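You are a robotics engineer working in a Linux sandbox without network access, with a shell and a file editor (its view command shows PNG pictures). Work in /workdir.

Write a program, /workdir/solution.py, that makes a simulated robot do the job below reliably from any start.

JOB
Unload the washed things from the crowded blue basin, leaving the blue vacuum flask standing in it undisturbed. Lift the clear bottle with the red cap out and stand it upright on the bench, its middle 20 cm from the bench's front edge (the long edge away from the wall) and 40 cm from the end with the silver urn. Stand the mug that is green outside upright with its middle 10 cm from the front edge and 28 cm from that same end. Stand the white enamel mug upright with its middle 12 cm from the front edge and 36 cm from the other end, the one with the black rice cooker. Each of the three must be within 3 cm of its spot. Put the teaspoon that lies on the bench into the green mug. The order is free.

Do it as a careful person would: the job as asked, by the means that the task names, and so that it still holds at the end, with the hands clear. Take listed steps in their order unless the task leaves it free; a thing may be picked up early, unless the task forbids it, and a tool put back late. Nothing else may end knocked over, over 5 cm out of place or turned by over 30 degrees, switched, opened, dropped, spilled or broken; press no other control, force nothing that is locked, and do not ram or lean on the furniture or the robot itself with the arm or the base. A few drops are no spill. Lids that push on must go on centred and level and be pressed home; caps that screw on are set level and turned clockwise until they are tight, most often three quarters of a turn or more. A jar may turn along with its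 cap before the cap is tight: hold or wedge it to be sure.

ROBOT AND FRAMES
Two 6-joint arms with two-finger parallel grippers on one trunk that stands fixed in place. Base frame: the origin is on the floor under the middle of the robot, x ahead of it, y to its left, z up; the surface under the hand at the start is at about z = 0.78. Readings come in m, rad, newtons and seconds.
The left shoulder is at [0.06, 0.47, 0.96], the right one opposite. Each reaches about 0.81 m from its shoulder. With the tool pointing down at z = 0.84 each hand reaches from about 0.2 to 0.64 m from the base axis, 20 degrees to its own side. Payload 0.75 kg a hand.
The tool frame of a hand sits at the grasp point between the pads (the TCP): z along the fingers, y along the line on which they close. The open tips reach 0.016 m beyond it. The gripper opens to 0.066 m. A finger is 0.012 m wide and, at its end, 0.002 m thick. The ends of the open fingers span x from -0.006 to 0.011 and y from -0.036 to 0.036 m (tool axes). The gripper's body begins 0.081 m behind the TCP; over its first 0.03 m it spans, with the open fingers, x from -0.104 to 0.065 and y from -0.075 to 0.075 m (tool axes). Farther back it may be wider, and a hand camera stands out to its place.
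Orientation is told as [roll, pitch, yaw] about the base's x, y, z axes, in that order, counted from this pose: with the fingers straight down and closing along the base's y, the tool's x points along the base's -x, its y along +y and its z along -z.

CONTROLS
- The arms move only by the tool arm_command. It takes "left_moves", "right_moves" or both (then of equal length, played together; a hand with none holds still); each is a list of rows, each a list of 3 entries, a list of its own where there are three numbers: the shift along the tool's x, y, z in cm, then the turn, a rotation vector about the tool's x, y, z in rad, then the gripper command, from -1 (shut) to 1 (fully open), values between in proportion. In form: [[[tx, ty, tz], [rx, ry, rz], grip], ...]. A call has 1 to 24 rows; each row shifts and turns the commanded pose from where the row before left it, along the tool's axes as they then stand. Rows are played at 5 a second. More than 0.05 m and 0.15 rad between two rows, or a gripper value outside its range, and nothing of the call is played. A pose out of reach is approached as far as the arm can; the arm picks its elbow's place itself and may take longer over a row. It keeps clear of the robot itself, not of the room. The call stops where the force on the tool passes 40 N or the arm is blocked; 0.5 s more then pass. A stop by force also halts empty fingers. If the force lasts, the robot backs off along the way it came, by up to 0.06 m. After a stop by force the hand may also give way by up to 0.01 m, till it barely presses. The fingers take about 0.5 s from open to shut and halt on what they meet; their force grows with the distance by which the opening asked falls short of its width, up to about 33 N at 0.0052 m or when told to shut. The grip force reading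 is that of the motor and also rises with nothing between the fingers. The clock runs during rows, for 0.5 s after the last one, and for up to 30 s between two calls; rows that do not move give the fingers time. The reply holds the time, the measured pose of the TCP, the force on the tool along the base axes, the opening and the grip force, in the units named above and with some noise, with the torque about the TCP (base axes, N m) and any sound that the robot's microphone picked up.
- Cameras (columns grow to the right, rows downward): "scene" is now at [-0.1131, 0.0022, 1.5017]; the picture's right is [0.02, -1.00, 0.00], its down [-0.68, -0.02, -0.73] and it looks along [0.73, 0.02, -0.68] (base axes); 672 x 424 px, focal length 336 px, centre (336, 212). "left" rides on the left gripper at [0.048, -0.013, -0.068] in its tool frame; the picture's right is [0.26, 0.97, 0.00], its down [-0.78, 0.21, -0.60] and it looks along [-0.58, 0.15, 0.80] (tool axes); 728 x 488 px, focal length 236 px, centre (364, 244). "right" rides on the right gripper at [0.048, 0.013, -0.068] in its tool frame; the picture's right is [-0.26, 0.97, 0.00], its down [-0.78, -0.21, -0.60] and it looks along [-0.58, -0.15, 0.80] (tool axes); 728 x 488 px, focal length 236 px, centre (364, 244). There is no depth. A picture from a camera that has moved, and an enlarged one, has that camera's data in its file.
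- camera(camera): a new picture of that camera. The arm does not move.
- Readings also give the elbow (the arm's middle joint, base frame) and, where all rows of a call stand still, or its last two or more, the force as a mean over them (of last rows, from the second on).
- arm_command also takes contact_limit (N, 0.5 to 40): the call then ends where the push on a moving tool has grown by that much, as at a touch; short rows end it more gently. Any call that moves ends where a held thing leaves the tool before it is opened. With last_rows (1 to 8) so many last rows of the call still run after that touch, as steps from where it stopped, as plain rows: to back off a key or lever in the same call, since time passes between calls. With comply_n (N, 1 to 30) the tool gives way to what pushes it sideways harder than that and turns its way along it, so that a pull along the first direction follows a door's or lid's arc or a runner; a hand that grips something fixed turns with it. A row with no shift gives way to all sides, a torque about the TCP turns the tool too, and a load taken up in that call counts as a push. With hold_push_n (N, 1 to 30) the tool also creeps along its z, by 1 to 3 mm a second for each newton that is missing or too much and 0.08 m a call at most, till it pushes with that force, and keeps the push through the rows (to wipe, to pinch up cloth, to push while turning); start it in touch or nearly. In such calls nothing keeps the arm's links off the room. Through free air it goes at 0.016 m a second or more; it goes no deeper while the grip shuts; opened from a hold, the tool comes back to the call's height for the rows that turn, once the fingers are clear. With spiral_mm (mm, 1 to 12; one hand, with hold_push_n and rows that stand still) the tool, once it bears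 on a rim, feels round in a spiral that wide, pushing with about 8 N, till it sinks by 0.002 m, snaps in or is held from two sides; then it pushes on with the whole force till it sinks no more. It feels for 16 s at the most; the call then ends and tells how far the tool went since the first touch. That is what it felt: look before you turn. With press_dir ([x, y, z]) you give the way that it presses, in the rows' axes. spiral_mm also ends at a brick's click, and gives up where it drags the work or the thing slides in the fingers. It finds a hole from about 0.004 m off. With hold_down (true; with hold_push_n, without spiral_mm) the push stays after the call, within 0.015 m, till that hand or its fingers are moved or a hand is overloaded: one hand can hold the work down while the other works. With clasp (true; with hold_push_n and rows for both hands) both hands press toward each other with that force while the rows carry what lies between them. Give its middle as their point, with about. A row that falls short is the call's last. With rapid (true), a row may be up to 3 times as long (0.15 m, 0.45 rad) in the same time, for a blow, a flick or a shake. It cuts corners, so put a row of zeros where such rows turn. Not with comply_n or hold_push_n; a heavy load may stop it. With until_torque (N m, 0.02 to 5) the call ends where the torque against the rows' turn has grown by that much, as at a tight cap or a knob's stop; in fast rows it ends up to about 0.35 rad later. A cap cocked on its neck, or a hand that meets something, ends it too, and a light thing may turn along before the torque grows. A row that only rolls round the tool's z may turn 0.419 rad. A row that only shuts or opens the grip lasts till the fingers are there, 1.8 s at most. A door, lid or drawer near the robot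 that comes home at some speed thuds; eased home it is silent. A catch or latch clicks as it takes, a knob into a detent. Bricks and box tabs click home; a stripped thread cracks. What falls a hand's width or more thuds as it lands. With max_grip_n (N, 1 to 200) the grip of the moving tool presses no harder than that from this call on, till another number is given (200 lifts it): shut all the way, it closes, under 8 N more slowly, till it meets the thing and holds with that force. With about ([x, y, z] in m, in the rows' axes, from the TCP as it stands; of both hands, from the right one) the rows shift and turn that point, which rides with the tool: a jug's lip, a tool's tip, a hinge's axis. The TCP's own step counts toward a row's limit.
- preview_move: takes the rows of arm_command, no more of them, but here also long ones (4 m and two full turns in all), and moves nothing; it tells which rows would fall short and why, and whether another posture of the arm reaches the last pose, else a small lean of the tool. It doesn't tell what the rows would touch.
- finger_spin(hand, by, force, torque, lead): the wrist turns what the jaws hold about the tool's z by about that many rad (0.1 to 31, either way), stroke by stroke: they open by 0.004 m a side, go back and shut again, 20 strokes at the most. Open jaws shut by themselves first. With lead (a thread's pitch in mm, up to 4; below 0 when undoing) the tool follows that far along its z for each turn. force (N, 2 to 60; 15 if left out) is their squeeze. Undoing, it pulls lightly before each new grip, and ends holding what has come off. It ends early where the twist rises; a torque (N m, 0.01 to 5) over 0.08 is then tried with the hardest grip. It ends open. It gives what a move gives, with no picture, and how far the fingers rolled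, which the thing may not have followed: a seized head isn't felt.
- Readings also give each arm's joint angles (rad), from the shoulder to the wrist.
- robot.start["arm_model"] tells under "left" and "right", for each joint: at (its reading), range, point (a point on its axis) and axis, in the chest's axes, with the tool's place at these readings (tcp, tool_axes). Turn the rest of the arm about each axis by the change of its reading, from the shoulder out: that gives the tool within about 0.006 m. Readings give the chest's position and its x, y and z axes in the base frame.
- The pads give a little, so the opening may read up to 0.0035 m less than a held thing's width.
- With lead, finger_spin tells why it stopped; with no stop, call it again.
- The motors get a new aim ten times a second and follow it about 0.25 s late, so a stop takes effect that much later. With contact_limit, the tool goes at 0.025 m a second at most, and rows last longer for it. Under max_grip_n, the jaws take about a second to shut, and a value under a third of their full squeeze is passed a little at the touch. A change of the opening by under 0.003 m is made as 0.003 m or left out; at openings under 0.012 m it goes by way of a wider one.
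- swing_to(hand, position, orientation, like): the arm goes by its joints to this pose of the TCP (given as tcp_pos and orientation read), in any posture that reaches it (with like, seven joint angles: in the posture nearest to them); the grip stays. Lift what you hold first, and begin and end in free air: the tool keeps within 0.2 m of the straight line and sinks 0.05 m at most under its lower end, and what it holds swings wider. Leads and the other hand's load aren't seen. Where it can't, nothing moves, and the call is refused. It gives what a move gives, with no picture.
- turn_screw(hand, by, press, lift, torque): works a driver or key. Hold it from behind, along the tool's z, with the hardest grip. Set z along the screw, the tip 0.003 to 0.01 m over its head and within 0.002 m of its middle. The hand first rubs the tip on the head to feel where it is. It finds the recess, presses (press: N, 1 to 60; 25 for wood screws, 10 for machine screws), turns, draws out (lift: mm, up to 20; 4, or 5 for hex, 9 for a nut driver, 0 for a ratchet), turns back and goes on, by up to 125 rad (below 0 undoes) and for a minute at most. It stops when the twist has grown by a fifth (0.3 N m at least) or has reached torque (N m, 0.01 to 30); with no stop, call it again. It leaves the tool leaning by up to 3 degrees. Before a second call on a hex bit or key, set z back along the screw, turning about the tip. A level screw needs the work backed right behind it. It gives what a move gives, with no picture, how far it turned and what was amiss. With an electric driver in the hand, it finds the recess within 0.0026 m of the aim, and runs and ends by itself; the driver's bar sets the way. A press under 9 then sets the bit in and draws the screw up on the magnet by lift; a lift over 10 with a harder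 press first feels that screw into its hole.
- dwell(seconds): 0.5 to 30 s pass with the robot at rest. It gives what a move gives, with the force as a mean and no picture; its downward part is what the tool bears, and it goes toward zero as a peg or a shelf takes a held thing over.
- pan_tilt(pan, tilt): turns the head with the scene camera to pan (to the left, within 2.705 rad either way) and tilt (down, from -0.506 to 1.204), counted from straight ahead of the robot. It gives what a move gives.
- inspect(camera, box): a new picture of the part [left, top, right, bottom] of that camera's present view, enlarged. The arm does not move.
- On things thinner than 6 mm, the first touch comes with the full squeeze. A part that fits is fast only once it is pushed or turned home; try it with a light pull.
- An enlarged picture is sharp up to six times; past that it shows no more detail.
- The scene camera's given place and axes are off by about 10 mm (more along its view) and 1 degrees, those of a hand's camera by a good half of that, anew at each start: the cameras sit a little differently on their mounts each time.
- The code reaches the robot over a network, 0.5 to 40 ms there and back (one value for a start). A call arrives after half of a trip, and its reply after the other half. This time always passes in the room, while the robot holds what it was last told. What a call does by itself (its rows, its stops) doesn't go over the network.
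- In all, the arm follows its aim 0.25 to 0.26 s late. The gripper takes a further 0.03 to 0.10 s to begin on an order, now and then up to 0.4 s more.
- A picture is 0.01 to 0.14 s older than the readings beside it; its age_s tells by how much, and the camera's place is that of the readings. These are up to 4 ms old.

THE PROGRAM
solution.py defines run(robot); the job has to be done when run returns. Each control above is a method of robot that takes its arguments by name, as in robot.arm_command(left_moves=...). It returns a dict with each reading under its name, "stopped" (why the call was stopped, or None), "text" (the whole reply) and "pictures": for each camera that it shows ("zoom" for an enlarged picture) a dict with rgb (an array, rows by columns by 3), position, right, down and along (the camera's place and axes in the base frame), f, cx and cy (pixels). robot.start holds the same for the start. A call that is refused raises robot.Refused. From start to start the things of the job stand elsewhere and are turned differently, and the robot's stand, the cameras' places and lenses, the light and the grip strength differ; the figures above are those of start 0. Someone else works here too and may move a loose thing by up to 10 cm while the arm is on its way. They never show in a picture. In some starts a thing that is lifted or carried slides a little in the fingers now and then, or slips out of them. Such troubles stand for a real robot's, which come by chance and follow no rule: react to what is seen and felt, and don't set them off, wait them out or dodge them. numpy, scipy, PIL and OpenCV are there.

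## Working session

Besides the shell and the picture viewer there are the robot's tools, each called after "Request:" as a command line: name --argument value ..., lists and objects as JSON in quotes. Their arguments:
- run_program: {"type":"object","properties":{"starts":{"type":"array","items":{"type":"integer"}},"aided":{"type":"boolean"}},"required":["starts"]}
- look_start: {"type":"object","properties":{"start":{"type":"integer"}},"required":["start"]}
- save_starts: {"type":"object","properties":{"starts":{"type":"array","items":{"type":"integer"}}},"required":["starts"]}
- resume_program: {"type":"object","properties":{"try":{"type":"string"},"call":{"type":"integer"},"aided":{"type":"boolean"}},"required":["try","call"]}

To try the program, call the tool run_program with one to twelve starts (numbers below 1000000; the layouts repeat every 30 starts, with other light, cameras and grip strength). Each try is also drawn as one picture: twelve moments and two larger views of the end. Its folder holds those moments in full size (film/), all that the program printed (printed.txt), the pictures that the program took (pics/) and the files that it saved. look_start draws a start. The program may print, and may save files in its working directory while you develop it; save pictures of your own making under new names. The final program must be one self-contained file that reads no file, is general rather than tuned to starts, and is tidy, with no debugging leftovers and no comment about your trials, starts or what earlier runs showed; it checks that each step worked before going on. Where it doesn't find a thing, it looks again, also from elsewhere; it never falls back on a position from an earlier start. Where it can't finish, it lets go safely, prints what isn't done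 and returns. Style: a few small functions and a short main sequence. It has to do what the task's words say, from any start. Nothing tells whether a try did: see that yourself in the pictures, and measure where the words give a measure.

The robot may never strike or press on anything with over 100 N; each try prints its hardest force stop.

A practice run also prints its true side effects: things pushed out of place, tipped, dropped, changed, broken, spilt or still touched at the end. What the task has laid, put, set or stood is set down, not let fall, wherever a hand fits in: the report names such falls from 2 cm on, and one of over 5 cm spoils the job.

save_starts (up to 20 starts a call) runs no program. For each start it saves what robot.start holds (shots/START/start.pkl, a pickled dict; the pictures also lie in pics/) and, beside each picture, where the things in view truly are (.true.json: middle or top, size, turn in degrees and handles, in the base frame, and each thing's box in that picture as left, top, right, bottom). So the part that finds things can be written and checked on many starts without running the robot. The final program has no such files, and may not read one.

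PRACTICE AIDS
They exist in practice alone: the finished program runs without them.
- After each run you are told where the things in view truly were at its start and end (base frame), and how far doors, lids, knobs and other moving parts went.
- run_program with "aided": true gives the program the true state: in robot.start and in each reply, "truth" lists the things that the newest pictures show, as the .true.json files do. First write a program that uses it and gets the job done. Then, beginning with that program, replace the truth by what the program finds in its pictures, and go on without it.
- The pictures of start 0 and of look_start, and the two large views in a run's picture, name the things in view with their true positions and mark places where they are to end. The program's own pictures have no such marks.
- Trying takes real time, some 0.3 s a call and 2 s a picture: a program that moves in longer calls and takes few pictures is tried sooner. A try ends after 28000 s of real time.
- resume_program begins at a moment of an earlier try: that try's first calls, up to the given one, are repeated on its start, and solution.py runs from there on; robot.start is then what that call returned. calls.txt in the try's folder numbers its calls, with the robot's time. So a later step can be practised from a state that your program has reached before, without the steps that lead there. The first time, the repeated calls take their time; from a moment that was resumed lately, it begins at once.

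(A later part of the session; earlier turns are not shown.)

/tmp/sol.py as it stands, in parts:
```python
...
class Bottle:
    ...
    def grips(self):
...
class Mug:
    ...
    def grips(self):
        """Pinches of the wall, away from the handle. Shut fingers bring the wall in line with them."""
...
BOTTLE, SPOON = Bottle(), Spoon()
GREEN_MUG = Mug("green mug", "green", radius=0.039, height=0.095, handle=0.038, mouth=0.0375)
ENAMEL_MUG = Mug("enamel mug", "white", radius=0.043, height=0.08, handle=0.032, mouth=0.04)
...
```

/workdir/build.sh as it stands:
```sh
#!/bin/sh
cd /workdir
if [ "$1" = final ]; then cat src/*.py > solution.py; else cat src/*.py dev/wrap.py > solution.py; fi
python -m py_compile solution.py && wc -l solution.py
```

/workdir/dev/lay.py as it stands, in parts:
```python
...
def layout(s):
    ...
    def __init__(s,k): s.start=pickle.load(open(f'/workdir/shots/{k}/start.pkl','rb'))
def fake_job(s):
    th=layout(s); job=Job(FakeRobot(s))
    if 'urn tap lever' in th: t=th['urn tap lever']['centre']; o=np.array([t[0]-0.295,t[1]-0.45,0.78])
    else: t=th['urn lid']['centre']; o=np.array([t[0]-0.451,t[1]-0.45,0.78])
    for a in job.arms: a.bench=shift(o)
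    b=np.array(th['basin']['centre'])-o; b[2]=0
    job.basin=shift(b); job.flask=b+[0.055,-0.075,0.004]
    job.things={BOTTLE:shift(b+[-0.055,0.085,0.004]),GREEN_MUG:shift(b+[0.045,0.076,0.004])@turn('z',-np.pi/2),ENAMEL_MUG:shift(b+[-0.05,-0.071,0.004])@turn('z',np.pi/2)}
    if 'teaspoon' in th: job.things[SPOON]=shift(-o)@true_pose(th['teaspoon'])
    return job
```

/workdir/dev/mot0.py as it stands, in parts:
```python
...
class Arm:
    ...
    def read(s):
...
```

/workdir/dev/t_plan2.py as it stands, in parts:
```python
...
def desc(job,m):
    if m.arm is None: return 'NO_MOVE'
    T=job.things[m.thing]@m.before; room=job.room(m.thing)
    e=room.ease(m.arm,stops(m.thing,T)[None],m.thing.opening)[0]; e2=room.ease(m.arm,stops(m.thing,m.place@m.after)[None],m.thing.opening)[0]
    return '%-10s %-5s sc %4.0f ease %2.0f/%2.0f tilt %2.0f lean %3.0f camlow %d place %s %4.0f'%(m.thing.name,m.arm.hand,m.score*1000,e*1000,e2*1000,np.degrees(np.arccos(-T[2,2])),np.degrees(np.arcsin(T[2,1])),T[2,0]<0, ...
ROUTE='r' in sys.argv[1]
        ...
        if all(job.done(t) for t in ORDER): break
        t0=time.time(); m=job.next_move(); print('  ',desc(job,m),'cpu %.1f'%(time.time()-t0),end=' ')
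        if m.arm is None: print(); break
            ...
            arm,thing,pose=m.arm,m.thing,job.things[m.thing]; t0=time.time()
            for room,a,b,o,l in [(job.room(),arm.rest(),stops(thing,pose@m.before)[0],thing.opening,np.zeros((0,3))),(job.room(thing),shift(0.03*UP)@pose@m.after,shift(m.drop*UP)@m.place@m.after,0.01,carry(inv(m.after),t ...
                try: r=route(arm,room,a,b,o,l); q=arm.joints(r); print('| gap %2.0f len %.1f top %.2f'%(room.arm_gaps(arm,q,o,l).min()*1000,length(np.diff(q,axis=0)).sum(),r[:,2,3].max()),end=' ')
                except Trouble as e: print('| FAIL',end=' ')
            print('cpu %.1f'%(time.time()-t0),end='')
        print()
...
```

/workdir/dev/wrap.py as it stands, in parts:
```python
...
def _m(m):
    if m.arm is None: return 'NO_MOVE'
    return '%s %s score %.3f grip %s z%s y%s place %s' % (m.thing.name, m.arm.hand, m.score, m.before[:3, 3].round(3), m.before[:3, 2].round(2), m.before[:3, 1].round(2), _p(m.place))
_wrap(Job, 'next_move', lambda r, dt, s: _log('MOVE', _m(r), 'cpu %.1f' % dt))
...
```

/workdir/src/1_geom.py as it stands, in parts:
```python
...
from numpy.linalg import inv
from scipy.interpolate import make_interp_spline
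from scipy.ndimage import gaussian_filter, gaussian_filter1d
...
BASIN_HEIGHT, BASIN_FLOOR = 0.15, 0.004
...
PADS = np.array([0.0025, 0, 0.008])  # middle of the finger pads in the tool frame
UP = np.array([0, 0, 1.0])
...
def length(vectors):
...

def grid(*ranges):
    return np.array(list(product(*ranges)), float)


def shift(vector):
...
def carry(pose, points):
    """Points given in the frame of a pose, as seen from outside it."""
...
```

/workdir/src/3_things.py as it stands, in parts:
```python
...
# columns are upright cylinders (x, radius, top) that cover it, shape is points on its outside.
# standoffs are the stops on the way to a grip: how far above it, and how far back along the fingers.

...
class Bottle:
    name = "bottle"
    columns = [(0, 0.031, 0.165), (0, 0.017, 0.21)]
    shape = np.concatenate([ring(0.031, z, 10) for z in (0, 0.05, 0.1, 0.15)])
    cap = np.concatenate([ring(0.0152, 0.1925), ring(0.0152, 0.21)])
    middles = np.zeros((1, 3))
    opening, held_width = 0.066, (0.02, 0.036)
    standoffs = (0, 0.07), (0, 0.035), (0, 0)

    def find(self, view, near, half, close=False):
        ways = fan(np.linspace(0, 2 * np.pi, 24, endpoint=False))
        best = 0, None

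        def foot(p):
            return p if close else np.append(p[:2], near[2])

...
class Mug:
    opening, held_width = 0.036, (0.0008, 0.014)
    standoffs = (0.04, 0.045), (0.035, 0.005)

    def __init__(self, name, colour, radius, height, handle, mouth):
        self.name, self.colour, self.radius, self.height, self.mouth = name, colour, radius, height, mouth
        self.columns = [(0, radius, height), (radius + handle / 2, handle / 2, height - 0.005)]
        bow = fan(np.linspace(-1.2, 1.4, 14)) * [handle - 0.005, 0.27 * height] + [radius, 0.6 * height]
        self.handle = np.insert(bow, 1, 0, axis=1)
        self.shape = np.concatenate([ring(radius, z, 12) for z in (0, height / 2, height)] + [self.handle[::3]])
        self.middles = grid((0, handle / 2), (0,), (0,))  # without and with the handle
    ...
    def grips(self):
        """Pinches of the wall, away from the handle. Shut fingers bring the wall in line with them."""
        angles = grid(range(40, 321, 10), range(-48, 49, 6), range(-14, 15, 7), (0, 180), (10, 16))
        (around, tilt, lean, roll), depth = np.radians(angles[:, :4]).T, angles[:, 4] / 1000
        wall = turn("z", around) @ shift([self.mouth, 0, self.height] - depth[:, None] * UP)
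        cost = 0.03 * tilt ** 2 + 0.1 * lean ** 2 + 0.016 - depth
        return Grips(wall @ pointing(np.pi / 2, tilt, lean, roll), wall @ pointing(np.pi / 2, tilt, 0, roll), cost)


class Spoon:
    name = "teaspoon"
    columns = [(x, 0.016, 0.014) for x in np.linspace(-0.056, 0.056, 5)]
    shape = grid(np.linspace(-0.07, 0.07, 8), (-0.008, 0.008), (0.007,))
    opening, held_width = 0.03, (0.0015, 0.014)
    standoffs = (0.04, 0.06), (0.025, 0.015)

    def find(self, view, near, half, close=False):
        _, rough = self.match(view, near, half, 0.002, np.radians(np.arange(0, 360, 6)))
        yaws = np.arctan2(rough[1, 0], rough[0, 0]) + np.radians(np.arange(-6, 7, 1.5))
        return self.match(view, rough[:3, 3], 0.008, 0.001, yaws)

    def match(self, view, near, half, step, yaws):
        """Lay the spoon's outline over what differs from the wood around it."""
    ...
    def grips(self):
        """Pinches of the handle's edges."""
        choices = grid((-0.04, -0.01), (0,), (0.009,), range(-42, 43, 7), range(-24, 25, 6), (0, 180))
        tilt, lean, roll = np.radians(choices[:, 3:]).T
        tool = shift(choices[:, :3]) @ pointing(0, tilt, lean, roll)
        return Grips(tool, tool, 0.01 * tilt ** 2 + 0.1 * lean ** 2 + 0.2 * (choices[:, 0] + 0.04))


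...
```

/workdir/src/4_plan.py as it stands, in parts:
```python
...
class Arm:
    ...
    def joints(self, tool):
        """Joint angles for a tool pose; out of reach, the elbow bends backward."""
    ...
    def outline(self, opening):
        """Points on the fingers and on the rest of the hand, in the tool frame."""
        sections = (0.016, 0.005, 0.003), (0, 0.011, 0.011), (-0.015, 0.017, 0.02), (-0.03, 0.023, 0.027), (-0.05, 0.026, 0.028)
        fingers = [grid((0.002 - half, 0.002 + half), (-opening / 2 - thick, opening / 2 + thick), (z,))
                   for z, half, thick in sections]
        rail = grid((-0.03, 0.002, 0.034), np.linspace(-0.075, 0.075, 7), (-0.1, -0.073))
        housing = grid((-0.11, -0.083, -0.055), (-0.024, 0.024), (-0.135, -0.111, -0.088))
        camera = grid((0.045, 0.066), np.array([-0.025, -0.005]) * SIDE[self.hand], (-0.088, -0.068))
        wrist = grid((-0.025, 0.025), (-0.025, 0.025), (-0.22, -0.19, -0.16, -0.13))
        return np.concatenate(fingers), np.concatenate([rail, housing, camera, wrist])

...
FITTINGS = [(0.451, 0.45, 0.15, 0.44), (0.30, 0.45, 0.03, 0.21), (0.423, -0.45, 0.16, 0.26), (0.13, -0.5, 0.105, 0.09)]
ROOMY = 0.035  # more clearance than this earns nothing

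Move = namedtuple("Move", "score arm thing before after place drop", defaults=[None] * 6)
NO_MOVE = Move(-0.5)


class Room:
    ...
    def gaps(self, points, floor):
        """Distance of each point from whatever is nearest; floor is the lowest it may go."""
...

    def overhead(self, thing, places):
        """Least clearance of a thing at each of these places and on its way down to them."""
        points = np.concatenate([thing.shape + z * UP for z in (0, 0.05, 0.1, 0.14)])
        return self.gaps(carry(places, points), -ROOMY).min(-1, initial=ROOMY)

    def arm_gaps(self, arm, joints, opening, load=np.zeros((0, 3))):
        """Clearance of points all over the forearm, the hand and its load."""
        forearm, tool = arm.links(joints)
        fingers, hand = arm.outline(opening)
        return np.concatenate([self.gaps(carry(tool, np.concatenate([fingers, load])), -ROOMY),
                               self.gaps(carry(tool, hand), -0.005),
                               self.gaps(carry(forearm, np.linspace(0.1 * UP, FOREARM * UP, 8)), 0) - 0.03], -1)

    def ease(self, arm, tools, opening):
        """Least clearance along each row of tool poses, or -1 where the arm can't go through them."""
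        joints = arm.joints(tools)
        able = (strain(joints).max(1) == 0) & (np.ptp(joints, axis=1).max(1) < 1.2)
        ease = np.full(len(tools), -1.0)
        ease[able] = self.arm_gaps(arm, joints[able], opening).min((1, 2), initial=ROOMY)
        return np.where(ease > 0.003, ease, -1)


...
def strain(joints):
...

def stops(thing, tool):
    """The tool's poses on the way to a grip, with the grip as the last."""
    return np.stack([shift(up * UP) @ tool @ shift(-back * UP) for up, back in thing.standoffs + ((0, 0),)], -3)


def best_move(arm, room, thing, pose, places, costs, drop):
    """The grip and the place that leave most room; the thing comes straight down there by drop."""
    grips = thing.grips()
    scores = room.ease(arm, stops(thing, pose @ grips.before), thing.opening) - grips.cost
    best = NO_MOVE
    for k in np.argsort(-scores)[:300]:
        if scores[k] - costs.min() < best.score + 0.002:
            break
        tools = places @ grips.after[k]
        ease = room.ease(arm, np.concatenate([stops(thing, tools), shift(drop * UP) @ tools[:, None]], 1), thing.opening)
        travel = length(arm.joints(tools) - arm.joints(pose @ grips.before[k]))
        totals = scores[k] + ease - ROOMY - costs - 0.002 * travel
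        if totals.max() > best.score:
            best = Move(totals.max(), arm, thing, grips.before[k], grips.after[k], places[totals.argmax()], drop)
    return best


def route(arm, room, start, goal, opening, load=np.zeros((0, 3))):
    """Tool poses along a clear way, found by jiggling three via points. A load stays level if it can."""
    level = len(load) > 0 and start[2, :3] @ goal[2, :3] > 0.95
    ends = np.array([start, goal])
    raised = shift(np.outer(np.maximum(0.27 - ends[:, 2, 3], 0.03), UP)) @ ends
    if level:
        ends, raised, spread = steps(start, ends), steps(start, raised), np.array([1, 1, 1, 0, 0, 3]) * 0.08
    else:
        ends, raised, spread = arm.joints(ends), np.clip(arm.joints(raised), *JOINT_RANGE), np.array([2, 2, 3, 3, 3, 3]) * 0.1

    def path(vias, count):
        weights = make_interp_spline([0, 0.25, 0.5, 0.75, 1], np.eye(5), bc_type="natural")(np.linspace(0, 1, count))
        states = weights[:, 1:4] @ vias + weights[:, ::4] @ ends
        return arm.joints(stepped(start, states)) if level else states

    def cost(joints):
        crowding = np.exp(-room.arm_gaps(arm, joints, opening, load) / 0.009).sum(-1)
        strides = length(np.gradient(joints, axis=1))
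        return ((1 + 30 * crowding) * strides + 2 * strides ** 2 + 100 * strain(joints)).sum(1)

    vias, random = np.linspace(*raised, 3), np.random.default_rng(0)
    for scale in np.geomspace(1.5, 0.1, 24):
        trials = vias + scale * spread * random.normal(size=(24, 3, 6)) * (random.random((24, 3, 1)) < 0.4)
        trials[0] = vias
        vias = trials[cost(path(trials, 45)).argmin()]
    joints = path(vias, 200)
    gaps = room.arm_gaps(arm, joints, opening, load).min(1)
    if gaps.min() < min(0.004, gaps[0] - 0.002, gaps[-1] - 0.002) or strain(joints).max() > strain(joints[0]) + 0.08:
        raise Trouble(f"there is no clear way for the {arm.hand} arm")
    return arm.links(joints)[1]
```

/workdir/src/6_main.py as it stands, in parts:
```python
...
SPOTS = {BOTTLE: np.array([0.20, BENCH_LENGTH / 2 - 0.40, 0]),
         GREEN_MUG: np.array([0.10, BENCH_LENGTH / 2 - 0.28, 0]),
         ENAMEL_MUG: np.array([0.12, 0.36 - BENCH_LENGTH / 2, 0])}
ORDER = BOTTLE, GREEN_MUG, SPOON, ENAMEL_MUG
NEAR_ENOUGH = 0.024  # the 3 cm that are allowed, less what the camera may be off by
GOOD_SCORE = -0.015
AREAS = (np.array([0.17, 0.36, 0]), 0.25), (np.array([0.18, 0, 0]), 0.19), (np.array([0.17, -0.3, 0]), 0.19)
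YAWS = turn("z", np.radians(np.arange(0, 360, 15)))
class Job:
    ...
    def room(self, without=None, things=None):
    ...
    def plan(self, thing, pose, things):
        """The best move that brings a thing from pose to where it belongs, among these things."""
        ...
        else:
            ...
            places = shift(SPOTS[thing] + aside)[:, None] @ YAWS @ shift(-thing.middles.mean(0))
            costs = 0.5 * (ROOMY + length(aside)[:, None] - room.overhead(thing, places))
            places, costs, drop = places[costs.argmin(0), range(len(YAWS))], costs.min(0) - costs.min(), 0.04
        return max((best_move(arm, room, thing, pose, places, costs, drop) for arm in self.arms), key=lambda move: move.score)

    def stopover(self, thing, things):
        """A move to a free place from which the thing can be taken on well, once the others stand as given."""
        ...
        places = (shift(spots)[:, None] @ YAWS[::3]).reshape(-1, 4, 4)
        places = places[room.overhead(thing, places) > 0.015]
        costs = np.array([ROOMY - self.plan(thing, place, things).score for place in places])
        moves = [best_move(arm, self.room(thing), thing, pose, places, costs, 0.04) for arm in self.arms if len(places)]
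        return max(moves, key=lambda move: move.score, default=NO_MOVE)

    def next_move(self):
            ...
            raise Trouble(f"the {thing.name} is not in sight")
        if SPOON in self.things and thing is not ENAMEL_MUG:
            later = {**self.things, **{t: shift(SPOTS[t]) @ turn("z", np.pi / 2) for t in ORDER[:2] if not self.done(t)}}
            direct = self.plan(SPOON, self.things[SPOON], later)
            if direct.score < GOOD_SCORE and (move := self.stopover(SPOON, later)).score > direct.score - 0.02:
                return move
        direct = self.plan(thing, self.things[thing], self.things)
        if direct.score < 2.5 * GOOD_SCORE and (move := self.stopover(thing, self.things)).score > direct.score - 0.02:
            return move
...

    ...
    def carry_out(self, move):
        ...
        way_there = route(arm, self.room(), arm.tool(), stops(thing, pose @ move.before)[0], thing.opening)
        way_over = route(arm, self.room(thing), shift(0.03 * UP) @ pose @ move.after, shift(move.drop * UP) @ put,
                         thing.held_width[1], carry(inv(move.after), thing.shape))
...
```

View /tmp/m.png

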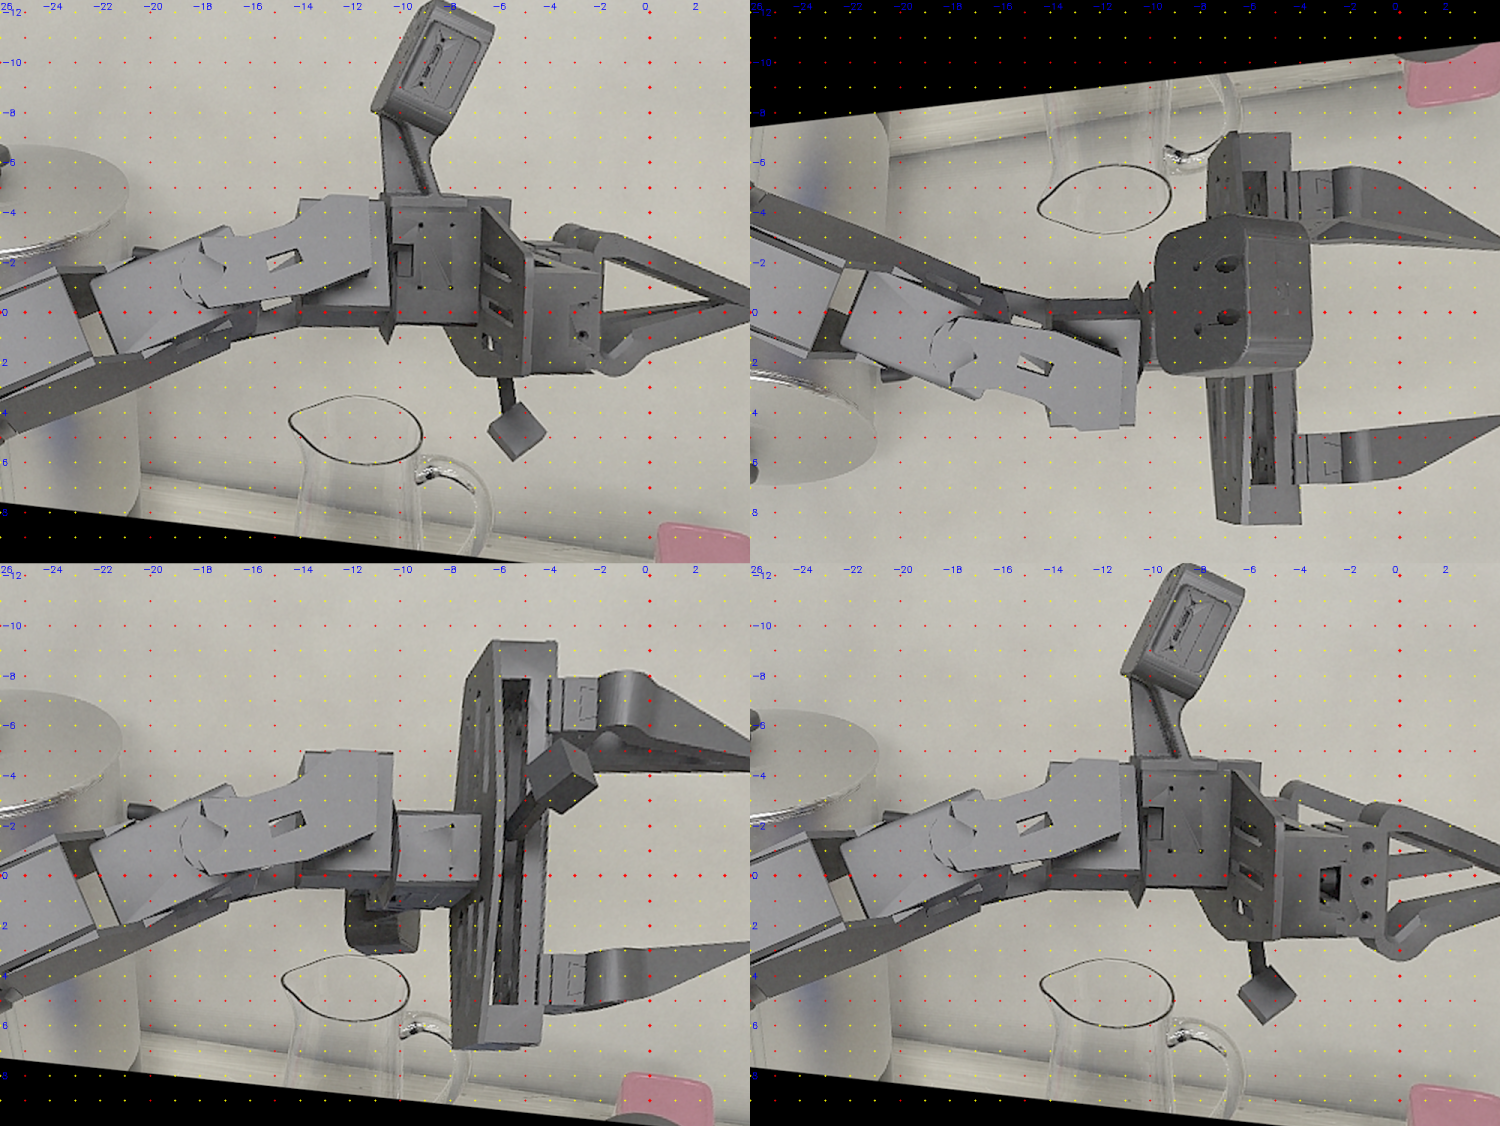

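```bash
cd /workdir && python - <<'E'
p=open('src/4_plan.py').read()
p=p.replace('''        rail = grid((-0.03, 0.002, 0.034), np.linspace(-0.075, 0.075, 7), (-0.1, -0.073))
        housing = grid((-0.11, -0.083, -0.055), (-0.024, 0.024), (-0.135, -0.111, -0.088))
''','''        rail = grid((-0.034, 0, 0.034), np.linspace(-0.075, 0.075, 7), (-0.1, -0.079))
        rail[:, 0] = 0.002 + rail[:, 0] * (1 - 60 * rail[:, 1] ** 2)
        housing = grid((-0.106, -0.08, -0.055), (-0.024, 0.024), (-0.135, -0.113, -0.092))
''')
p=p.replace('''    raised = shift(np.outer(np.maximum(0.27 - ends[:, 2, 3], 0.03), UP)) @ ends
''','''    lowest = carry(ends, np.vstack([PADS, load]))[..., 2].min(1)
    raised = shift(np.outer(np.maximum(BASIN_HEIGHT + 0.05 - lowest, 0), UP)) @ ends
''')
p=p.replace('''        weights = make_interp_spline([0, 0.25, 0.5, 0.75, 1], np.eye(5), bc_type="natural")(np.linspace(0, 1, count))
        states = weights[:, 1:4] @ vias + weights[:, ::4] @ ends
''','''        weights = BSpline(np.clip(np.arange(-2, 8) / 5, 0, 1), np.eye(7), 2)(np.linspace(0, 1, count))
        states = weights[:, 1:6] @ vias + weights[:, ::6] @ ends
''')
p=p.replace('''        crowding = np.exp(-room.arm_gaps(arm, joints, opening, load) / 0.009).sum(-1)
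        strides = length(np.gradient(joints, axis=1))
        return ((1 + 30 * crowding) * strides + 2 * strides ** 2 + 100 * strain(joints)).sum(1)

    vias, random = np.linspace(*raised, 3), np.random.default_rng(0)
    for scale in np.geomspace(1.5, 0.1, 24):
        trials = vias + scale * spread * random.normal(size=(24, 3, 6)) * (random.random((24, 3, 1)) < 0.4)
        trials[0] = vias
        vias = trials[cost(path(trials, 45)).argmin()]
''','''        gaps = room.arm_gaps(arm, joints, opening, load)
        crowding = 6 * np.exp(-gaps / 0.009).sum(-1) + 2000 * np.exp(-gaps.min(-1) / 0.003)
        strides = length(np.gradient(joints, axis=1) * [2, 2, 1.5, 0.7, 0.7, 0.5])
        return ((1 + crowding) * (strides + 0.02) + 3 * strides ** 2 + 300 * strain(joints)).sum(1)

    vias = np.array([(ends[0] + raised[0]) / 2, *np.linspace(*raised, 3), (ends[1] + raised[1]) / 2])
    random = np.random.default_rng(0)
    for scale in np.geomspace(1.2, 0.08, 70):
        bumps = np.exp(-((np.arange(5) - random.uniform(-0.5, 4.5, (20, 1))) / random.uniform(0.5, 2, (20, 1))) ** 2)
        trials = vias + scale * spread * random.normal(size=(20, 1, 6)) * random.random((20, 1, 1)) * bumps[..., None]
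        trials[0] = vias
        vias = trials[cost(path(trials, 50)).argmin()]
''').replace('jiggling three via points','jiggling via points')
open('src/4_plan.py','w').write(p)
g=open('src/1_geom.py').read().replace('import make_interp_spline','import BSpline, make_interp_spline'); open('src/1_geom.py','w').write(g)
t=open('src/3_things.py').read()
t=t.replace('standoffs = (0, 0.07), (0, 0.035), (0, 0)','standoffs, lift = ((0, 0.07), (0, 0.035), (0, 0)), (0.03, 0)')
t=t.replace('standoffs = (0.04, 0.045), (0.035, 0.005)','standoffs, lift = ((0.04, 0.045), (0.035, 0.005)), (0.025, 0)')
t=t.replace('standoffs = (0.04, 0.06), (0.025, 0.015)','standoffs, lift = ((0.01, 0.08), (0.005, 0.035)), (0.005, 0.03)')
t=t.replace('grid((-0.04, -0.01), (0,), (0.009,), range(-42, 43, 7), range(-24, 25, 6), (0, 180))','grid((-0.044, -0.015, 0.01), (0,), (0.009,), range(-42, 43, 7), range(-28, 29, 7), (0, 180))')
t=t.replace('0.01 * tilt ** 2 + 0.1 * lean ** 2 + 0.2 * (choices[:, 0] + 0.04)','0.01 * tilt ** 2 + 0.08 * lean ** 2')
t=t.replace('grid(range(40, 321, 10), range(-48, 49, 6), range(-14, 15, 7), (0, 180), (10, 16))','grid(np.arange(30, 331, 7.5), range(-48, 49, 6), range(-14, 15, 7), (0, 180), (8, 14))')
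t=t.replace('+ 0.016 - depth','+ 0.014 - depth')
t=t.replace("# standoffs are the stops on the way to a grip: how far above it, and how far back along the fingers.","# standoffs are the stops on the way to a grip, lift is the first on the way back: each tells how far\n# above the grip it lies, and how far back along the fingers.")
open('src/3_things.py','w').write(t)
p=open('src/4_plan.py').read()
p=p.replace('''def stops(thing, tool):
    """The tool's poses on the way to a grip, with the grip as the last."""
    return np.stack([shift(up * UP) @ tool @ shift(-back * UP) for up, back in thing.standoffs + ((0, 0),)], -3)
''','''def backed(tool, up, back):
    return shift(up * UP) @ tool @ shift(-back * UP)


def stops(thing, tool):
    """The tool's poses on the way to a grip, with the grip as the last."""
    return np.stack([backed(tool, *standoff) for standoff in thing.standoffs] + [tool], -3)
''')
open('src/4_plan.py','w').write(p)
m=open('src/6_main.py').read()
m=m.replace('shift(0.03 * UP) @ pose @ move.after','backed(pose @ move.before, *thing.lift)')
open('src/6_main.py','w').write(m)
m=open('dev/t_plan2.py').read().replace('shift(0.03*UP)@pose@m.after','backed(pose@m.before,*thing.lift)')
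m=m.replace("'%-10s %-5s sc %4.0f ease %2.0f/%2.0f tilt %2.0f lean %3.0f camlow %d place %s %4.0f'%(m.thing.name,m.arm.hand,","'%s %s sc%3.0f e%2.0f/%2.0f x%3.0f t%2.0f l%3.0f c%d %s %4.0f'%(m.thing.name[:3],m.arm.hand[0],").replace("e2*1000,np","e2*1000,m.before[0,3]*1000,np").replace("m.place[:3,3].round(2)","m.place[:2,3].round(2)").replace("'cpu %.1f'%(time.time()-t0),end=' '","end=' '").replace("print('cpu %.1f'%(time.time()-t0),end='')","pass").replace("'| gap %2.0f len %.1f top %.2f'","'|%2.0f %.1f %.2f'")
open('dev/t_plan2.py','w').write(m)
E
(python dev/t_plan2.py r $(seq 0 2 28) > /tmp/a.txt 2>&1 &  python dev/t_plan2.py r $(seq 1 2 29) > /tmp/b.txt 2>&1; wait); cat /tmp/a.txt /tmp/b.txt | grep -v "bot l sc 3" 
```

```text
/workdir/dev/t_plan2.py:6: RuntimeWarning: invalid value encountered in arccos
  return '%s %s sc%3.0f e%2.0f/%2.0f x%3.0f t%2.0f l%3.0f c%d %s %4.0f'%(m.thing.name[:3],m.arm.hand[0],m.score*1000,e*1000,e2*1000,m.before[0,3]*1000,np.degrees(np.arccos(-T[2,2])),np.degrees(np.arcsin(T[2,1])),T[2,0]<0,m.place[:2,3].round(2),yaw_of(m.place))
layout 0 [0.225 0.   ] (array([0.036, 0.243]), -95)
   gre l sc 31 e35/35 x-12 t 0 l  0 c0 [0.1  0.38]  -60 |61 3.8 0.49 |26 2.5 0.33 
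   tea l sc  2 e27/14 x-41 t10 l  7 c0 [0.1 0.4] -105 |53 1.7 0.49 |38 1.6 0.26 
   ena r sc  9 e15/34 x 34 t 6 l  0 c1 [ 0.12 -0.28]  -75 |15 3.2 0.49 |20 3.6 0.30 
layout 2 [ 0.325 -0.1  ] (array([0.058, 0.24 ]), 180)
   tea l sc -7 e22/31 x 13 t16 l 14 c0 [0.08 0.53] -135 |49 2.3 0.49 |24 0.9 0.07 
   gre l sc 11 e29/35 x 23 t33 l 14 c1 [0.1  0.38]  -60 |49 2.6 0.49 |18 2.7 0.32 
   tea l sc 18 e35/23 x-44 t14 l  0 c1 [0.1  0.38] -120 |39 2.3 0.49 |38 2.4 0.26 
   ena r sc 10 e16/35 x 35 t 9 l  7 c1 [ 0.12 -0.28]  -60 |25 3.2 0.49 |18 3.0 0.29 
layout 4 [0.275 0.   ] (array([0.052, 0.219]), 179)
   tea l sc-18 e 3/35 x-46 tnan l  0 c0 [0.08 0.53] -135 | 3 2.8 0.49 | FAIL 
   gre l sc 32 e35/35 x -7 t 0 l  0 c0 [0.1  0.38]  -60 |55 3.9 0.49 |26 2.4 0.32 
   tea l sc 17 e35/23 x-44 t14 l  0 c1 [0.1  0.38] -120 |39 2.4 0.49 |38 2.9 0.27 
   ena r sc 11 e16/35 x 33 t 0 l  0 c1 [ 0.12 -0.28]  -75 |30 3.1 0.49 |22 3.4 0.30 
layout 6 [ 0.275 -0.05 ] (array([0.061, 0.238]), -168)
   gre l sc 17 e28/35 x 23 t25 l  7 c1 [0.1  0.38]  -60 |53 2.4 0.49 |21 2.6 0.34 
   tea l sc-14 e18/ 8 x-40 t14 l  0 c0 [0.1  0.39] -120 |36 2.2 0.49 |18 2.1 0.26 
   ena r sc  8 e16/35 x 33 t 0 l  0 c1 [ 0.13 -0.29] -165 |30 3.0 0.49 | FAIL 
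layout 8 [ 0.325 -0.05 ] (array([0.029, 0.337]), -99)
   tea l sc 11 e34/34 x-41 t 7 l -7 c1 [0.08 0.53]  -45 |75 1.4 0.49 |54 0.8 0.07 
   gre l sc 18 e28/35 x 23 t25 l  7 c1 [0.1  0.38]  -60 |53 2.2 0.49 |21 2.4 0.33 
   tea l sc 16 e33/21 x-42 t 7 l  0 c1 [0.1  0.39] -120 |54 1.0 0.49 |38 2.1 0.26 
   ena r sc 12 e16/35 x 33 t 0 l  0 c1 [ 0.11 -0.28]  -45 |30 3.5 0.49 |22 3.0 0.29 
layout 10 [0.325 0.   ] (array([0.093, 0.177]), -177)
   tea l sc-14 e13/35 x 13 t35 l -0 c1 [0.08 0.53]  -45 |30 3.3 0.49 |14 2.0 0.10 
   gre l sc 17 e28/35 x 23 t25 l  7 c1 [0.1  0.38]  -60 |53 2.4 0.49 |21 2.5 0.32 
   tea l sc 16 e33/21 x-42 t 7 l  0 c1 [0.1 0.4] -105 |54 1.1 0.49 |38 2.2 0.26 
   ena r sc  0 e16/31 x 33 t 0 l  0 c1 [ 0.13 -0.29]  180 |30 3.3 0.49 | FAIL 
layout 12 [ 0.275 -0.05 ] (array([0.064, 0.24 ]), 180)
   tea l sc -9 e18/33 x-13 t29 l -7 c1 [0.08 0.53] -135 |45 3.1 0.49 |17 1.1 0.07 
   gre l sc 25 e34/35 x -7 t15 l-14 c1 [0.09 0.38]  -45 |61 4.1 0.49 |23 2.3 0.31 
   tea l sc 17 e35/23 x-44 t14 l  0 c1 [0.1  0.38] -120 |39 2.3 0.49 |38 2.7 0.27 
   ena r sc 11 e16/35 x 33 t 0 l  0 c1 [ 0.12 -0.28]  -75 |30 3.0 0.49 |22 3.4 0.30 
layout 14 [ 0.275 -0.05 ] (array([0.07 , 0.257]), -7)
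   gre l sc 25 e34/35 x -7 t15 l-14 c1 [0.09 0.38]  -45 |61 4.1 0.50 |23 2.4 0.31 
   tea l sc  8 e27/21 x-47 t10 l -7 c0 [0.09 0.36]   75 |38 2.3 0.49 |26 2.2 0.27 
   ena r sc 11 e16/35 x 33 t 0 l  0 c1 [ 0.12 -0.28]  -75 |30 3.0 0.49 |22 3.4 0.30 
layout 16 [ 0.325 -0.1  ] (array([0.024, 0.311]), -87)
   gre l sc  9 e29/35 x 23 t33 l 14 c1 [0.11 0.38] -135 |49 2.5 0.49 |18 3.1 0.37 
   tea l sc-25 e 5/28 x 11 t22 l  7 c1 [0.08 0.53]  -45 | 5 4.6 0.49 |13 1.4 0.18 
   tea l sc 16 e33/21 x-42 t 7 l  0 c1 [0.12 0.39] -135 |49 1.0 0.49 |38 2.0 0.26 
   ena r sc 12 e16/35 x 35 t 9 l  7 c1 [ 0.11 -0.29]   15 |25 3.4 0.49 |18 2.1 0.29 
layout 18 [0.275 0.   ] (array([0.061, 0.249]), 156)
   gre l sc 26 e31/35 x-12 t 7 l -7 c0 [0.1  0.38]  -60 |61 3.8 0.49 |29 2.5 0.34 
   tea l sc  4 e28/33 x 13 t10 l -7 c0 [0.08 0.53]    0 |68 2.5 0.49 | FAIL 
   tea l sc 18 e35/22 x-47 t 7 l  0 c0 [0.1  0.39] -120 |71 3.7 0.49 |38 2.3 0.27 
   ena r sc  8 e16/35 x 33 t 0 l  0 c1 [ 0.13 -0.29] -165 |30 3.1 0.49 | FAIL 
layout 20 [ 0.275 -0.05 ] (array([0.057, 0.233]), -131)
   gre l sc 17 e28/35 x 23 t25 l  7 c1 [0.1  0.38]  -60 |53 2.5 0.50 |21 2.8 0.36 
   tea l sc  2 e31/10 x-44 t14 l -0 c1 [0.11 0.39] -135 |38 3.2 0.49 |32 1.7 0.26 
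   ena r sc  5 e16/34 x 33 t 0 l  0 c1 [ 0.13 -0.29]  180 |30 3.0 0.49 | FAIL 
layout 22 [0.275 0.   ] (array([0.085, 0.265]), 180)
   tea l sc -4 e27/33 x-12 t36 l -7 c1 [0.08 0.53]  -45 |52 3.5 0.49 |26 1.8 0.07 
   gre l sc 30 e35/35 x 30 t12 l  0 c0 [0.1  0.38]  -60 |49 3.1 0.49 |26 2.3 0.33 
   tea l sc 15 e33/21 x-42 t 7 l  0 c1 [0.1  0.39] -120 |54 1.1 0.49 |38 2.3 0.26 
   ena r sc 10 e16/35 x 33 t 7 l -7 c1 [ 0.12 -0.28]  -60 |20 3.4 0.49 |21 3.3 0.31 
Traceback (most recent call last):
  File "/workdir/dev/t_plan2.py", line 9, in <module>
    job=fake_job(s); print('layout',s,job.arms[0].bench[:2,3],SPOON in job.things and (job.things[SPOON][:2,3],round(yaw_of(job.things[SPOON]))))
  File "/workdir/dev/lay.py", line 15, in fake_job
    else: t=th['urn lid']['centre']; o=np.array([t[0]-0.451,t[1]-0.45,0.78])
            ~~^^^^^^^^^^^
KeyError: 'urn lid'
layout 1 [ 0.225 -0.05 ] (array([0.066, 0.222]), -11)
   gre l sc 31 e35/35 x -7 t 0 l  0 c0 [0.1  0.38]  -60 |55 4.0 0.51 |26 2.4 0.33 
   tea l sc  6 e29/20 x-47 t16 l 14 c0 [0.09 0.36]   60 |55 2.4 0.49 |31 2.1 0.27 
   ena r sc 11 e16/35 x 33 t 0 l  0 c1 [ 0.12 -0.28]  -75 |30 2.9 0.49 |22 3.3 0.30 
layout 3 [ 0.325 -0.05 ] (array([0.063, 0.185]), -167)
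   tea l sc-10 e14/35 x-12 t35 l -0 c1 [0.08 0.53] -135 |31 3.4 0.49 |12 1.4 0.09 
   gre l sc  3 e18/35 x 18 t31 l  7 c1 [0.09 0.38]  -45 |48 2.4 0.49 |22 2.8 0.34 
   tea l sc 17 e35/23 x-44 t14 l  0 c1 [0.09 0.38] -105 |39 2.4 0.49 |38 2.5 0.26 
   ena r sc  0 e 5/35 x  3 t 7 l  7 c0 [ 0.13 -0.3 ]  135 |12 2.4 0.49 |18 2.4 0.31 
layout 5 [ 0.275 -0.05 ] (array([0.085, 0.264]), 180)
   tea l sc -3 e27/33 x-12 t36 l -7 c1 [0.08 0.53]  -45 |52 3.5 0.49 |26 1.7 0.07 
   gre l sc 25 e34/35 x -7 t15 l-14 c1 [0.1  0.38]  -60 |61 4.0 0.50 |23 2.3 0.31 
   tea l sc 15 e33/21 x-42 t 7 l  0 c1 [0.1  0.39] -120 |54 1.0 0.49 |38 2.3 0.26 
   ena r sc 12 e15/35 x 34 t 6 l  0 c1 [ 0.11 -0.29]   15 |15 3.4 0.49 |20 2.4 0.31 
layout 7 [ 0.275 -0.05 ] (array([0.2  , 0.184]), 180)
   tea l sc-36 e 3/28 x  8 t21 l-21 c0 [0.08 0.53] -135 |33 1.9 0.49 | 2 2.0 0.15 
   gre l sc 17 e28/35 x 23 t25 l  7 c1 [0.1  0.38]  -60 |53 2.4 0.49 |21 2.5 0.33 
   tea l sc 17 e35/23 x-44 t14 l  0 c1 [0.1  0.38] -120 |39 2.3 0.49 |38 2.7 0.27 
   ena r sc  8 e16/35 x 33 t 0 l  0 c1 [ 0.13 -0.29] -165 |30 3.0 0.49 | FAIL 
layout 9 [0.325 0.   ] (array([0.085, 0.262]), -180)
   tea l sc -4 e21/35 x-12 t35 l -0 c1 [0.08 0.53] -135 |40 3.2 0.49 |22 0.8 0.06 
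   gre l sc 25 e34/35 x -7 t15 l-14 c1 [0.09 0.38]  -45 |61 3.9 0.49 |23 2.2 0.31 
   tea l sc 16 e35/21 x-42 t 7 l  0 c1 [0.1  0.39] -120 |54 2.4 0.49 |38 2.5 0.26 
   ena r sc  1 e 9/35 x 32 t14 l-14 c1 [ 0.12 -0.3 ]   90 |17 2.8 0.49 | 9 2.1 0.31 
layout 11 [ 0.275 -0.1  ] (array([0.081, 0.25 ]), 31)
   gre l sc 17 e28/35 x 23 t25 l  7 c1 [0.1  0.38]  -75 |49 2.6 0.49 |21 2.6 0.33 
   tea l sc -9 e15/20 x-47 t16 l 14 c0 [0.08 0.37]   45 |47 1.9 0.49 |12 2.5 0.27 
   ena r sc 11 e16/35 x 33 t 0 l  0 c1 [ 0.12 -0.28]  -75 |30 2.9 0.49 |22 3.3 0.30 
layout 13 [ 0.275 -0.1  ] (array([0.053, 0.257]), -17)
   gre l sc 17 e28/35 x 23 t25 l  7 c1 [0.1  0.38]  -75 |49 2.4 0.49 |21 2.5 0.33 
   tea l sc -3 e16/19 x-46 t 0 l  0 c0 [0.09 0.36]   60 |49 2.5 0.49 |24 2.0 0.27 
   ena r sc 12 e15/35 x 34 t 6 l  0 c1 [ 0.11 -0.29]   15 |15 3.2 0.49 |20 2.2 0.29 
Traceback (most recent call last):
  File "/workdir/dev/t_plan2.py", line 9, in <module>
    job=fake_job(s); print('layout',s,job.arms[0].bench[:2,3],SPOON in job.things and (job.things[SPOON][:2,3],round(yaw_of(job.things[SPOON]))))
  File "/workdir/dev/lay.py", line 15, in fake_job
    else: t=th['urn lid']['centre']; o=np.array([t[0]-0.451,t[1]-0.45,0.78])
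            ~~^^^^^^^^^^^
KeyError: 'urn lid'
```

```bash
cd /workdir && python - <<'E'
p=open('src/4_plan.py').read()
p=p.replace('''ROOMY = 0.035  # more clearance than this earns nothing

Move = namedtuple("Move", "score arm thing before after place drop", defaults=[None] * 6)
NO_MOVE = Move(-0.5)
''','''
Move = namedtuple("Move", "cost arm thing before after place drop", defaults=[None] * 6)
NO_MOVE = Move(np.inf)
''')
p=p.replace('''        """Least clearance of a thing at each of these places and on its way down to them."""
        points = np.concatenate([thing.shape + z * UP for z in (0, 0.05, 0.1, 0.14)])
        return self.gaps(carry(places, points), -ROOMY).min(-1, initial=ROOMY)
''','''        """Cost of how close a thing comes to others at each of these places and on its way down there."""
        points = np.concatenate([thing.shape + z * UP for z in (0, 0.05, 0.1, 0.14)])
        return tightness(self.gaps(carry(places, points), -1).min(-1))
''').replace('def overhead(','def place_costs(').replace('load])), -ROOMY),','load])), -0.025),')
p=p.replace('''    def ease(self, arm, tools, opening):
        """Least clearance along each row of tool poses, or -1 where the arm can't go through them."""''','''    def reach_costs(self, arm, tools, opening):
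        """Cost of going through each row of tool poses; infinite where the arm can't."""''')
p=p.replace('''        ease = np.full(len(tools), -1.0)
        ease[able] = self.arm_gaps(arm, joints[able], opening).min((1, 2), initial=ROOMY)
        return np.where(ease > 0.003, ease, -1)
''','''        gaps = np.zeros(len(tools))
        gaps[able] = self.arm_gaps(arm, joints[able], opening).min((1, 2))
        return tightness(gaps)


def tightness(gap):
    return np.where(gap > 0.003, 0.06 * np.exp(-gap / 0.012), np.inf)
''')
a=p.index('    grips = thing.grips()\n    scores'); b=p.index('def route(')
p=p[:a]+'''    grips = thing.grips()
    picks = room.reach_costs(arm, stops(thing, pose @ grips.before), thing.opening) + grips.cost
    best = NO_MOVE
    for k in np.argsort(picks)[:400]:
        if picks[k] + costs.min() + 0.003 >= best.cost:
            break
        tools = places @ grips.after[k]
        puts = room.reach_costs(arm, np.hstack([stops(thing, tools), backed(tools[:, None], drop, 0)]), thing.opening)
        travel = length(arm.joints(tools) - arm.joints(pose @ grips.before[k]))
        totals = picks[k] + puts + costs + 0.0012 * travel ** 2
        if totals.min() < best.cost:
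            best = Move(totals.min(), arm, thing, grips.before[k], grips.after[k], places[totals.argmin()], drop)
    return best


'''+p[b:]
p=p.replace('''    level = len(load) > 0 and start[2, :3] @ goal[2, :3] > 0.95
    ends = np.array([start, goal])
''','''    ends = np.array([start, goal])
    level = len(load) > 0 and start[2, :3] @ goal[2, :3] > 0.95 and np.ptp(arm.joints(ends), axis=0).max() < 2.5
''')
open('src/4_plan.py','w').write(p)
m=open('src/6_main.py').read()
m=m.replace('GOOD_SCORE = -0.015','AWKWARD = 0.045  # a move that costs more is worth a stopover')
m=m.replace('''            costs = 0.5 * (ROOMY + length(aside)[:, None] - room.overhead(thing, places))
            places, costs, drop = places[costs.argmin(0), range(len(YAWS))], costs.min(0) - costs.min(), 0.04
        return max((best_move(arm, room, thing, pose, places, costs, drop) for arm in self.arms), key=lambda move: move.score)
''','''            costs = 0.6 * length(aside)[:, None] + room.place_costs(thing, places)
            places, costs, drop = places[costs.argmin(0), range(len(YAWS))], costs.min(0), 0.04
        return best_move(self.arms, room, thing, pose, places, costs, drop)
''')
m=m.replace('''        places = places[room.overhead(thing, places) > 0.015]
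        costs = np.array([ROOMY - self.plan(thing, place, things).score for place in places])
        moves = [best_move(arm, self.room(thing), thing, pose, places, costs, 0.04) for arm in self.arms if len(places)]
        return max(moves, key=lambda move: move.score, default=NO_MOVE)
''','''        costs = room.place_costs(thing, places) + [self.plan(thing, place, things).cost for place in places]
        return best_move(self.arms, self.room(thing), thing, pose, places, costs, 0.04)
''')
m=m.replace('''direct.score < GOOD_SCORE and (move := self.stopover(SPOON, later)).score > direct.score - 0.02''','''direct.cost > AWKWARD and (move := self.stopover(SPOON, later)).cost < direct.cost''')
m=m.replace('''direct.score < 2.5 * GOOD_SCORE and (move := self.stopover(thing, self.things)).score > direct.score - 0.02''','''direct.cost > 2 * AWKWARD and (move := self.stopover(thing, self.things)).cost < direct.cost''')
m=m.replace('if SPOON in self.things and thing is not ENAMEL_MUG:','if SPOON in self.things and thing in ORDER[:2]:')
m=m.replace('''            places, costs, drop = places[costs.argmin(0)''','''            if thing is GREEN_MUG and SPOON in things:  # the handle had better point away from the spoon
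                costs += 0.008 * (1 + YAWS[:, :3, 0] @ unit(things[SPOON][:3, 3] - SPOTS[thing]))
            places, costs, drop = places[costs.argmin(0)''')
open('src/6_main.py','w').write(m)
p=open('src/4_plan.py').read()
p=p.replace('def best_move(arm, room,','def best_move(arms, room,').replace('"""The grip and the place that leave','"""The arm, grip and place that leave')
p=p.replace('''    picks = room.reach_costs(arm, stops(thing, pose @ grips.before), thing.opening) + grips.cost
    best = NO_MOVE
    for k in np.argsort(picks)[:400]:
        if picks[k] + costs.min() + 0.003 >= best.cost:
            break
        tools = places @ grips.after[k]
        puts = room.reach_costs(arm, np.hstack([stops(thing, tools), backed(tools[:, None], drop, 0)]), thing.opening)
        travel = length(arm.joints(tools) - arm.joints(pose @ grips.before[k]))
        totals = picks[k] + puts + costs + 0.0012 * travel ** 2
        if totals.min() < best.cost:
            best = Move(totals.min(), arm, thing, grips.before[k], grips.after[k], places[totals.argmin()], drop)
''','''    best = NO_MOVE
    for arm in arms:
        picks = room.reach_costs(arm, stops(thing, pose @ grips.before), thing.opening) + grips.cost
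        for k in np.argsort(picks)[:400]:
            if picks[k] + costs.min() + 0.003 >= best.cost:
                break
            tools = places @ grips.after[k]
            puts = room.reach_costs(arm, np.hstack([stops(thing, tools), backed(tools[:, None], drop, 0)]), thing.opening)
            travel = length(arm.joints(tools) - arm.joints(pose @ grips.before[k]))
            totals = picks[k] + puts + costs + 0.0012 * travel ** 2
            if totals.min() < best.cost:
                best = Move(totals.min(), arm, thing, grips.before[k], grips.after[k], places[totals.argmin()], drop)
''')
open('src/4_plan.py','w').write(p)
g=open('src/1_geom.py').read().replace('''def grid(''','''def unit(vector):
    return vector / length(vector)


def grid('''); open('src/1_geom.py','w').write(g)
m=open('dev/t_plan2.py').read()
m=m.replace("e=room.ease(m.arm,stops(m.thing,T)[None],m.thing.opening)[0]; e2=room.ease(m.arm,stops(m.thing,m.place@m.after)[None],m.thing.opening)[0]","e,e2=[room.arm_gaps(m.arm,m.arm.joints(stops(m.thing,X)),m.thing.opening).min() for X in (T,m.place@m.after)]").replace('m.score','m.cost').replace('np.arccos(-T[2,2])','np.arccos(min(1,-T[2,2]))')
open('dev/t_plan2.py','w').write(m)
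m=open('dev/wrap.py').read().replace('m.score','m.cost').replace('score %.3f grip','cost %.3f grip'); open('dev/wrap.py','w').write(m)
m=open('dev/lay.py').read().replace("else: t=th['urn lid']['centre']; o=np.array([t[0]-0.451,t[1]-0.45,0.78])","else: o=np.array(BENCHES[s]+[0.78])")
m=m.replace("def fake_job","BENCHES={}\ndef fake_job")
open('dev/lay.py','w').write(m)
E
cd dev; python - <<'E'
from lay import *
for s in (2,6,7,9,15,17,24,25,27):
    th=layout(s); print(s,{k:v.get('centre',v.get('top'))[:2] for k,v in th.items() if k in('urn','urn lid','urn tap lever','urn heat dial','rice cooker','tea bench','noodle bowl','basin','teaspoon')})
E
cd ..; ./build.sh
```

```text
2 {'tea bench': [0.635, -0.1], 'teaspoon': [0.383, 0.14], 'basin': [0.493, -0.1], 'urn tap lever': [0.62, 0.35]}
6 {'tea bench': [0.585, -0.05], 'teaspoon': [0.336, 0.188], 'basin': [0.47, -0.075], 'urn tap lever': [0.57, 0.4]}
7 {'tea bench': [0.585, -0.05], 'teaspoon': [0.475, 0.134], 'basin': [0.47, -0.076], 'urn tap lever': [0.57, 0.4]}
9 {'tea bench': [0.635, 0.0], 'teaspoon': [0.41, 0.262], 'basin': [0.52, 0.022], 'urn tap lever': [0.62, 0.45]}
15 {'teaspoon': [0.346, 0.116], 'basin': [0.47, -0.139]}
17 {'tea bench': [0.635, 0.0], 'teaspoon': [0.381, 0.242], 'basin': [0.52, -0.025]}
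24 {'teaspoon': [0.297, 0.21], 'basin': [0.47, -0.091]}
25 {'tea bench': [0.585, 0.0], 'teaspoon': [0.346, 0.278], 'basin': [0.441, 0.0], 'urn lid': [0.726, 0.45], 'urn heat dial': [0.617, 0.51], 'urn': [0.701, 0.45]}
27 {'tea bench': [0.635, -0.05], 'teaspoon': [0.39, 0.189], 'basin': [0.52, -0.088]}
926 solution.py
```

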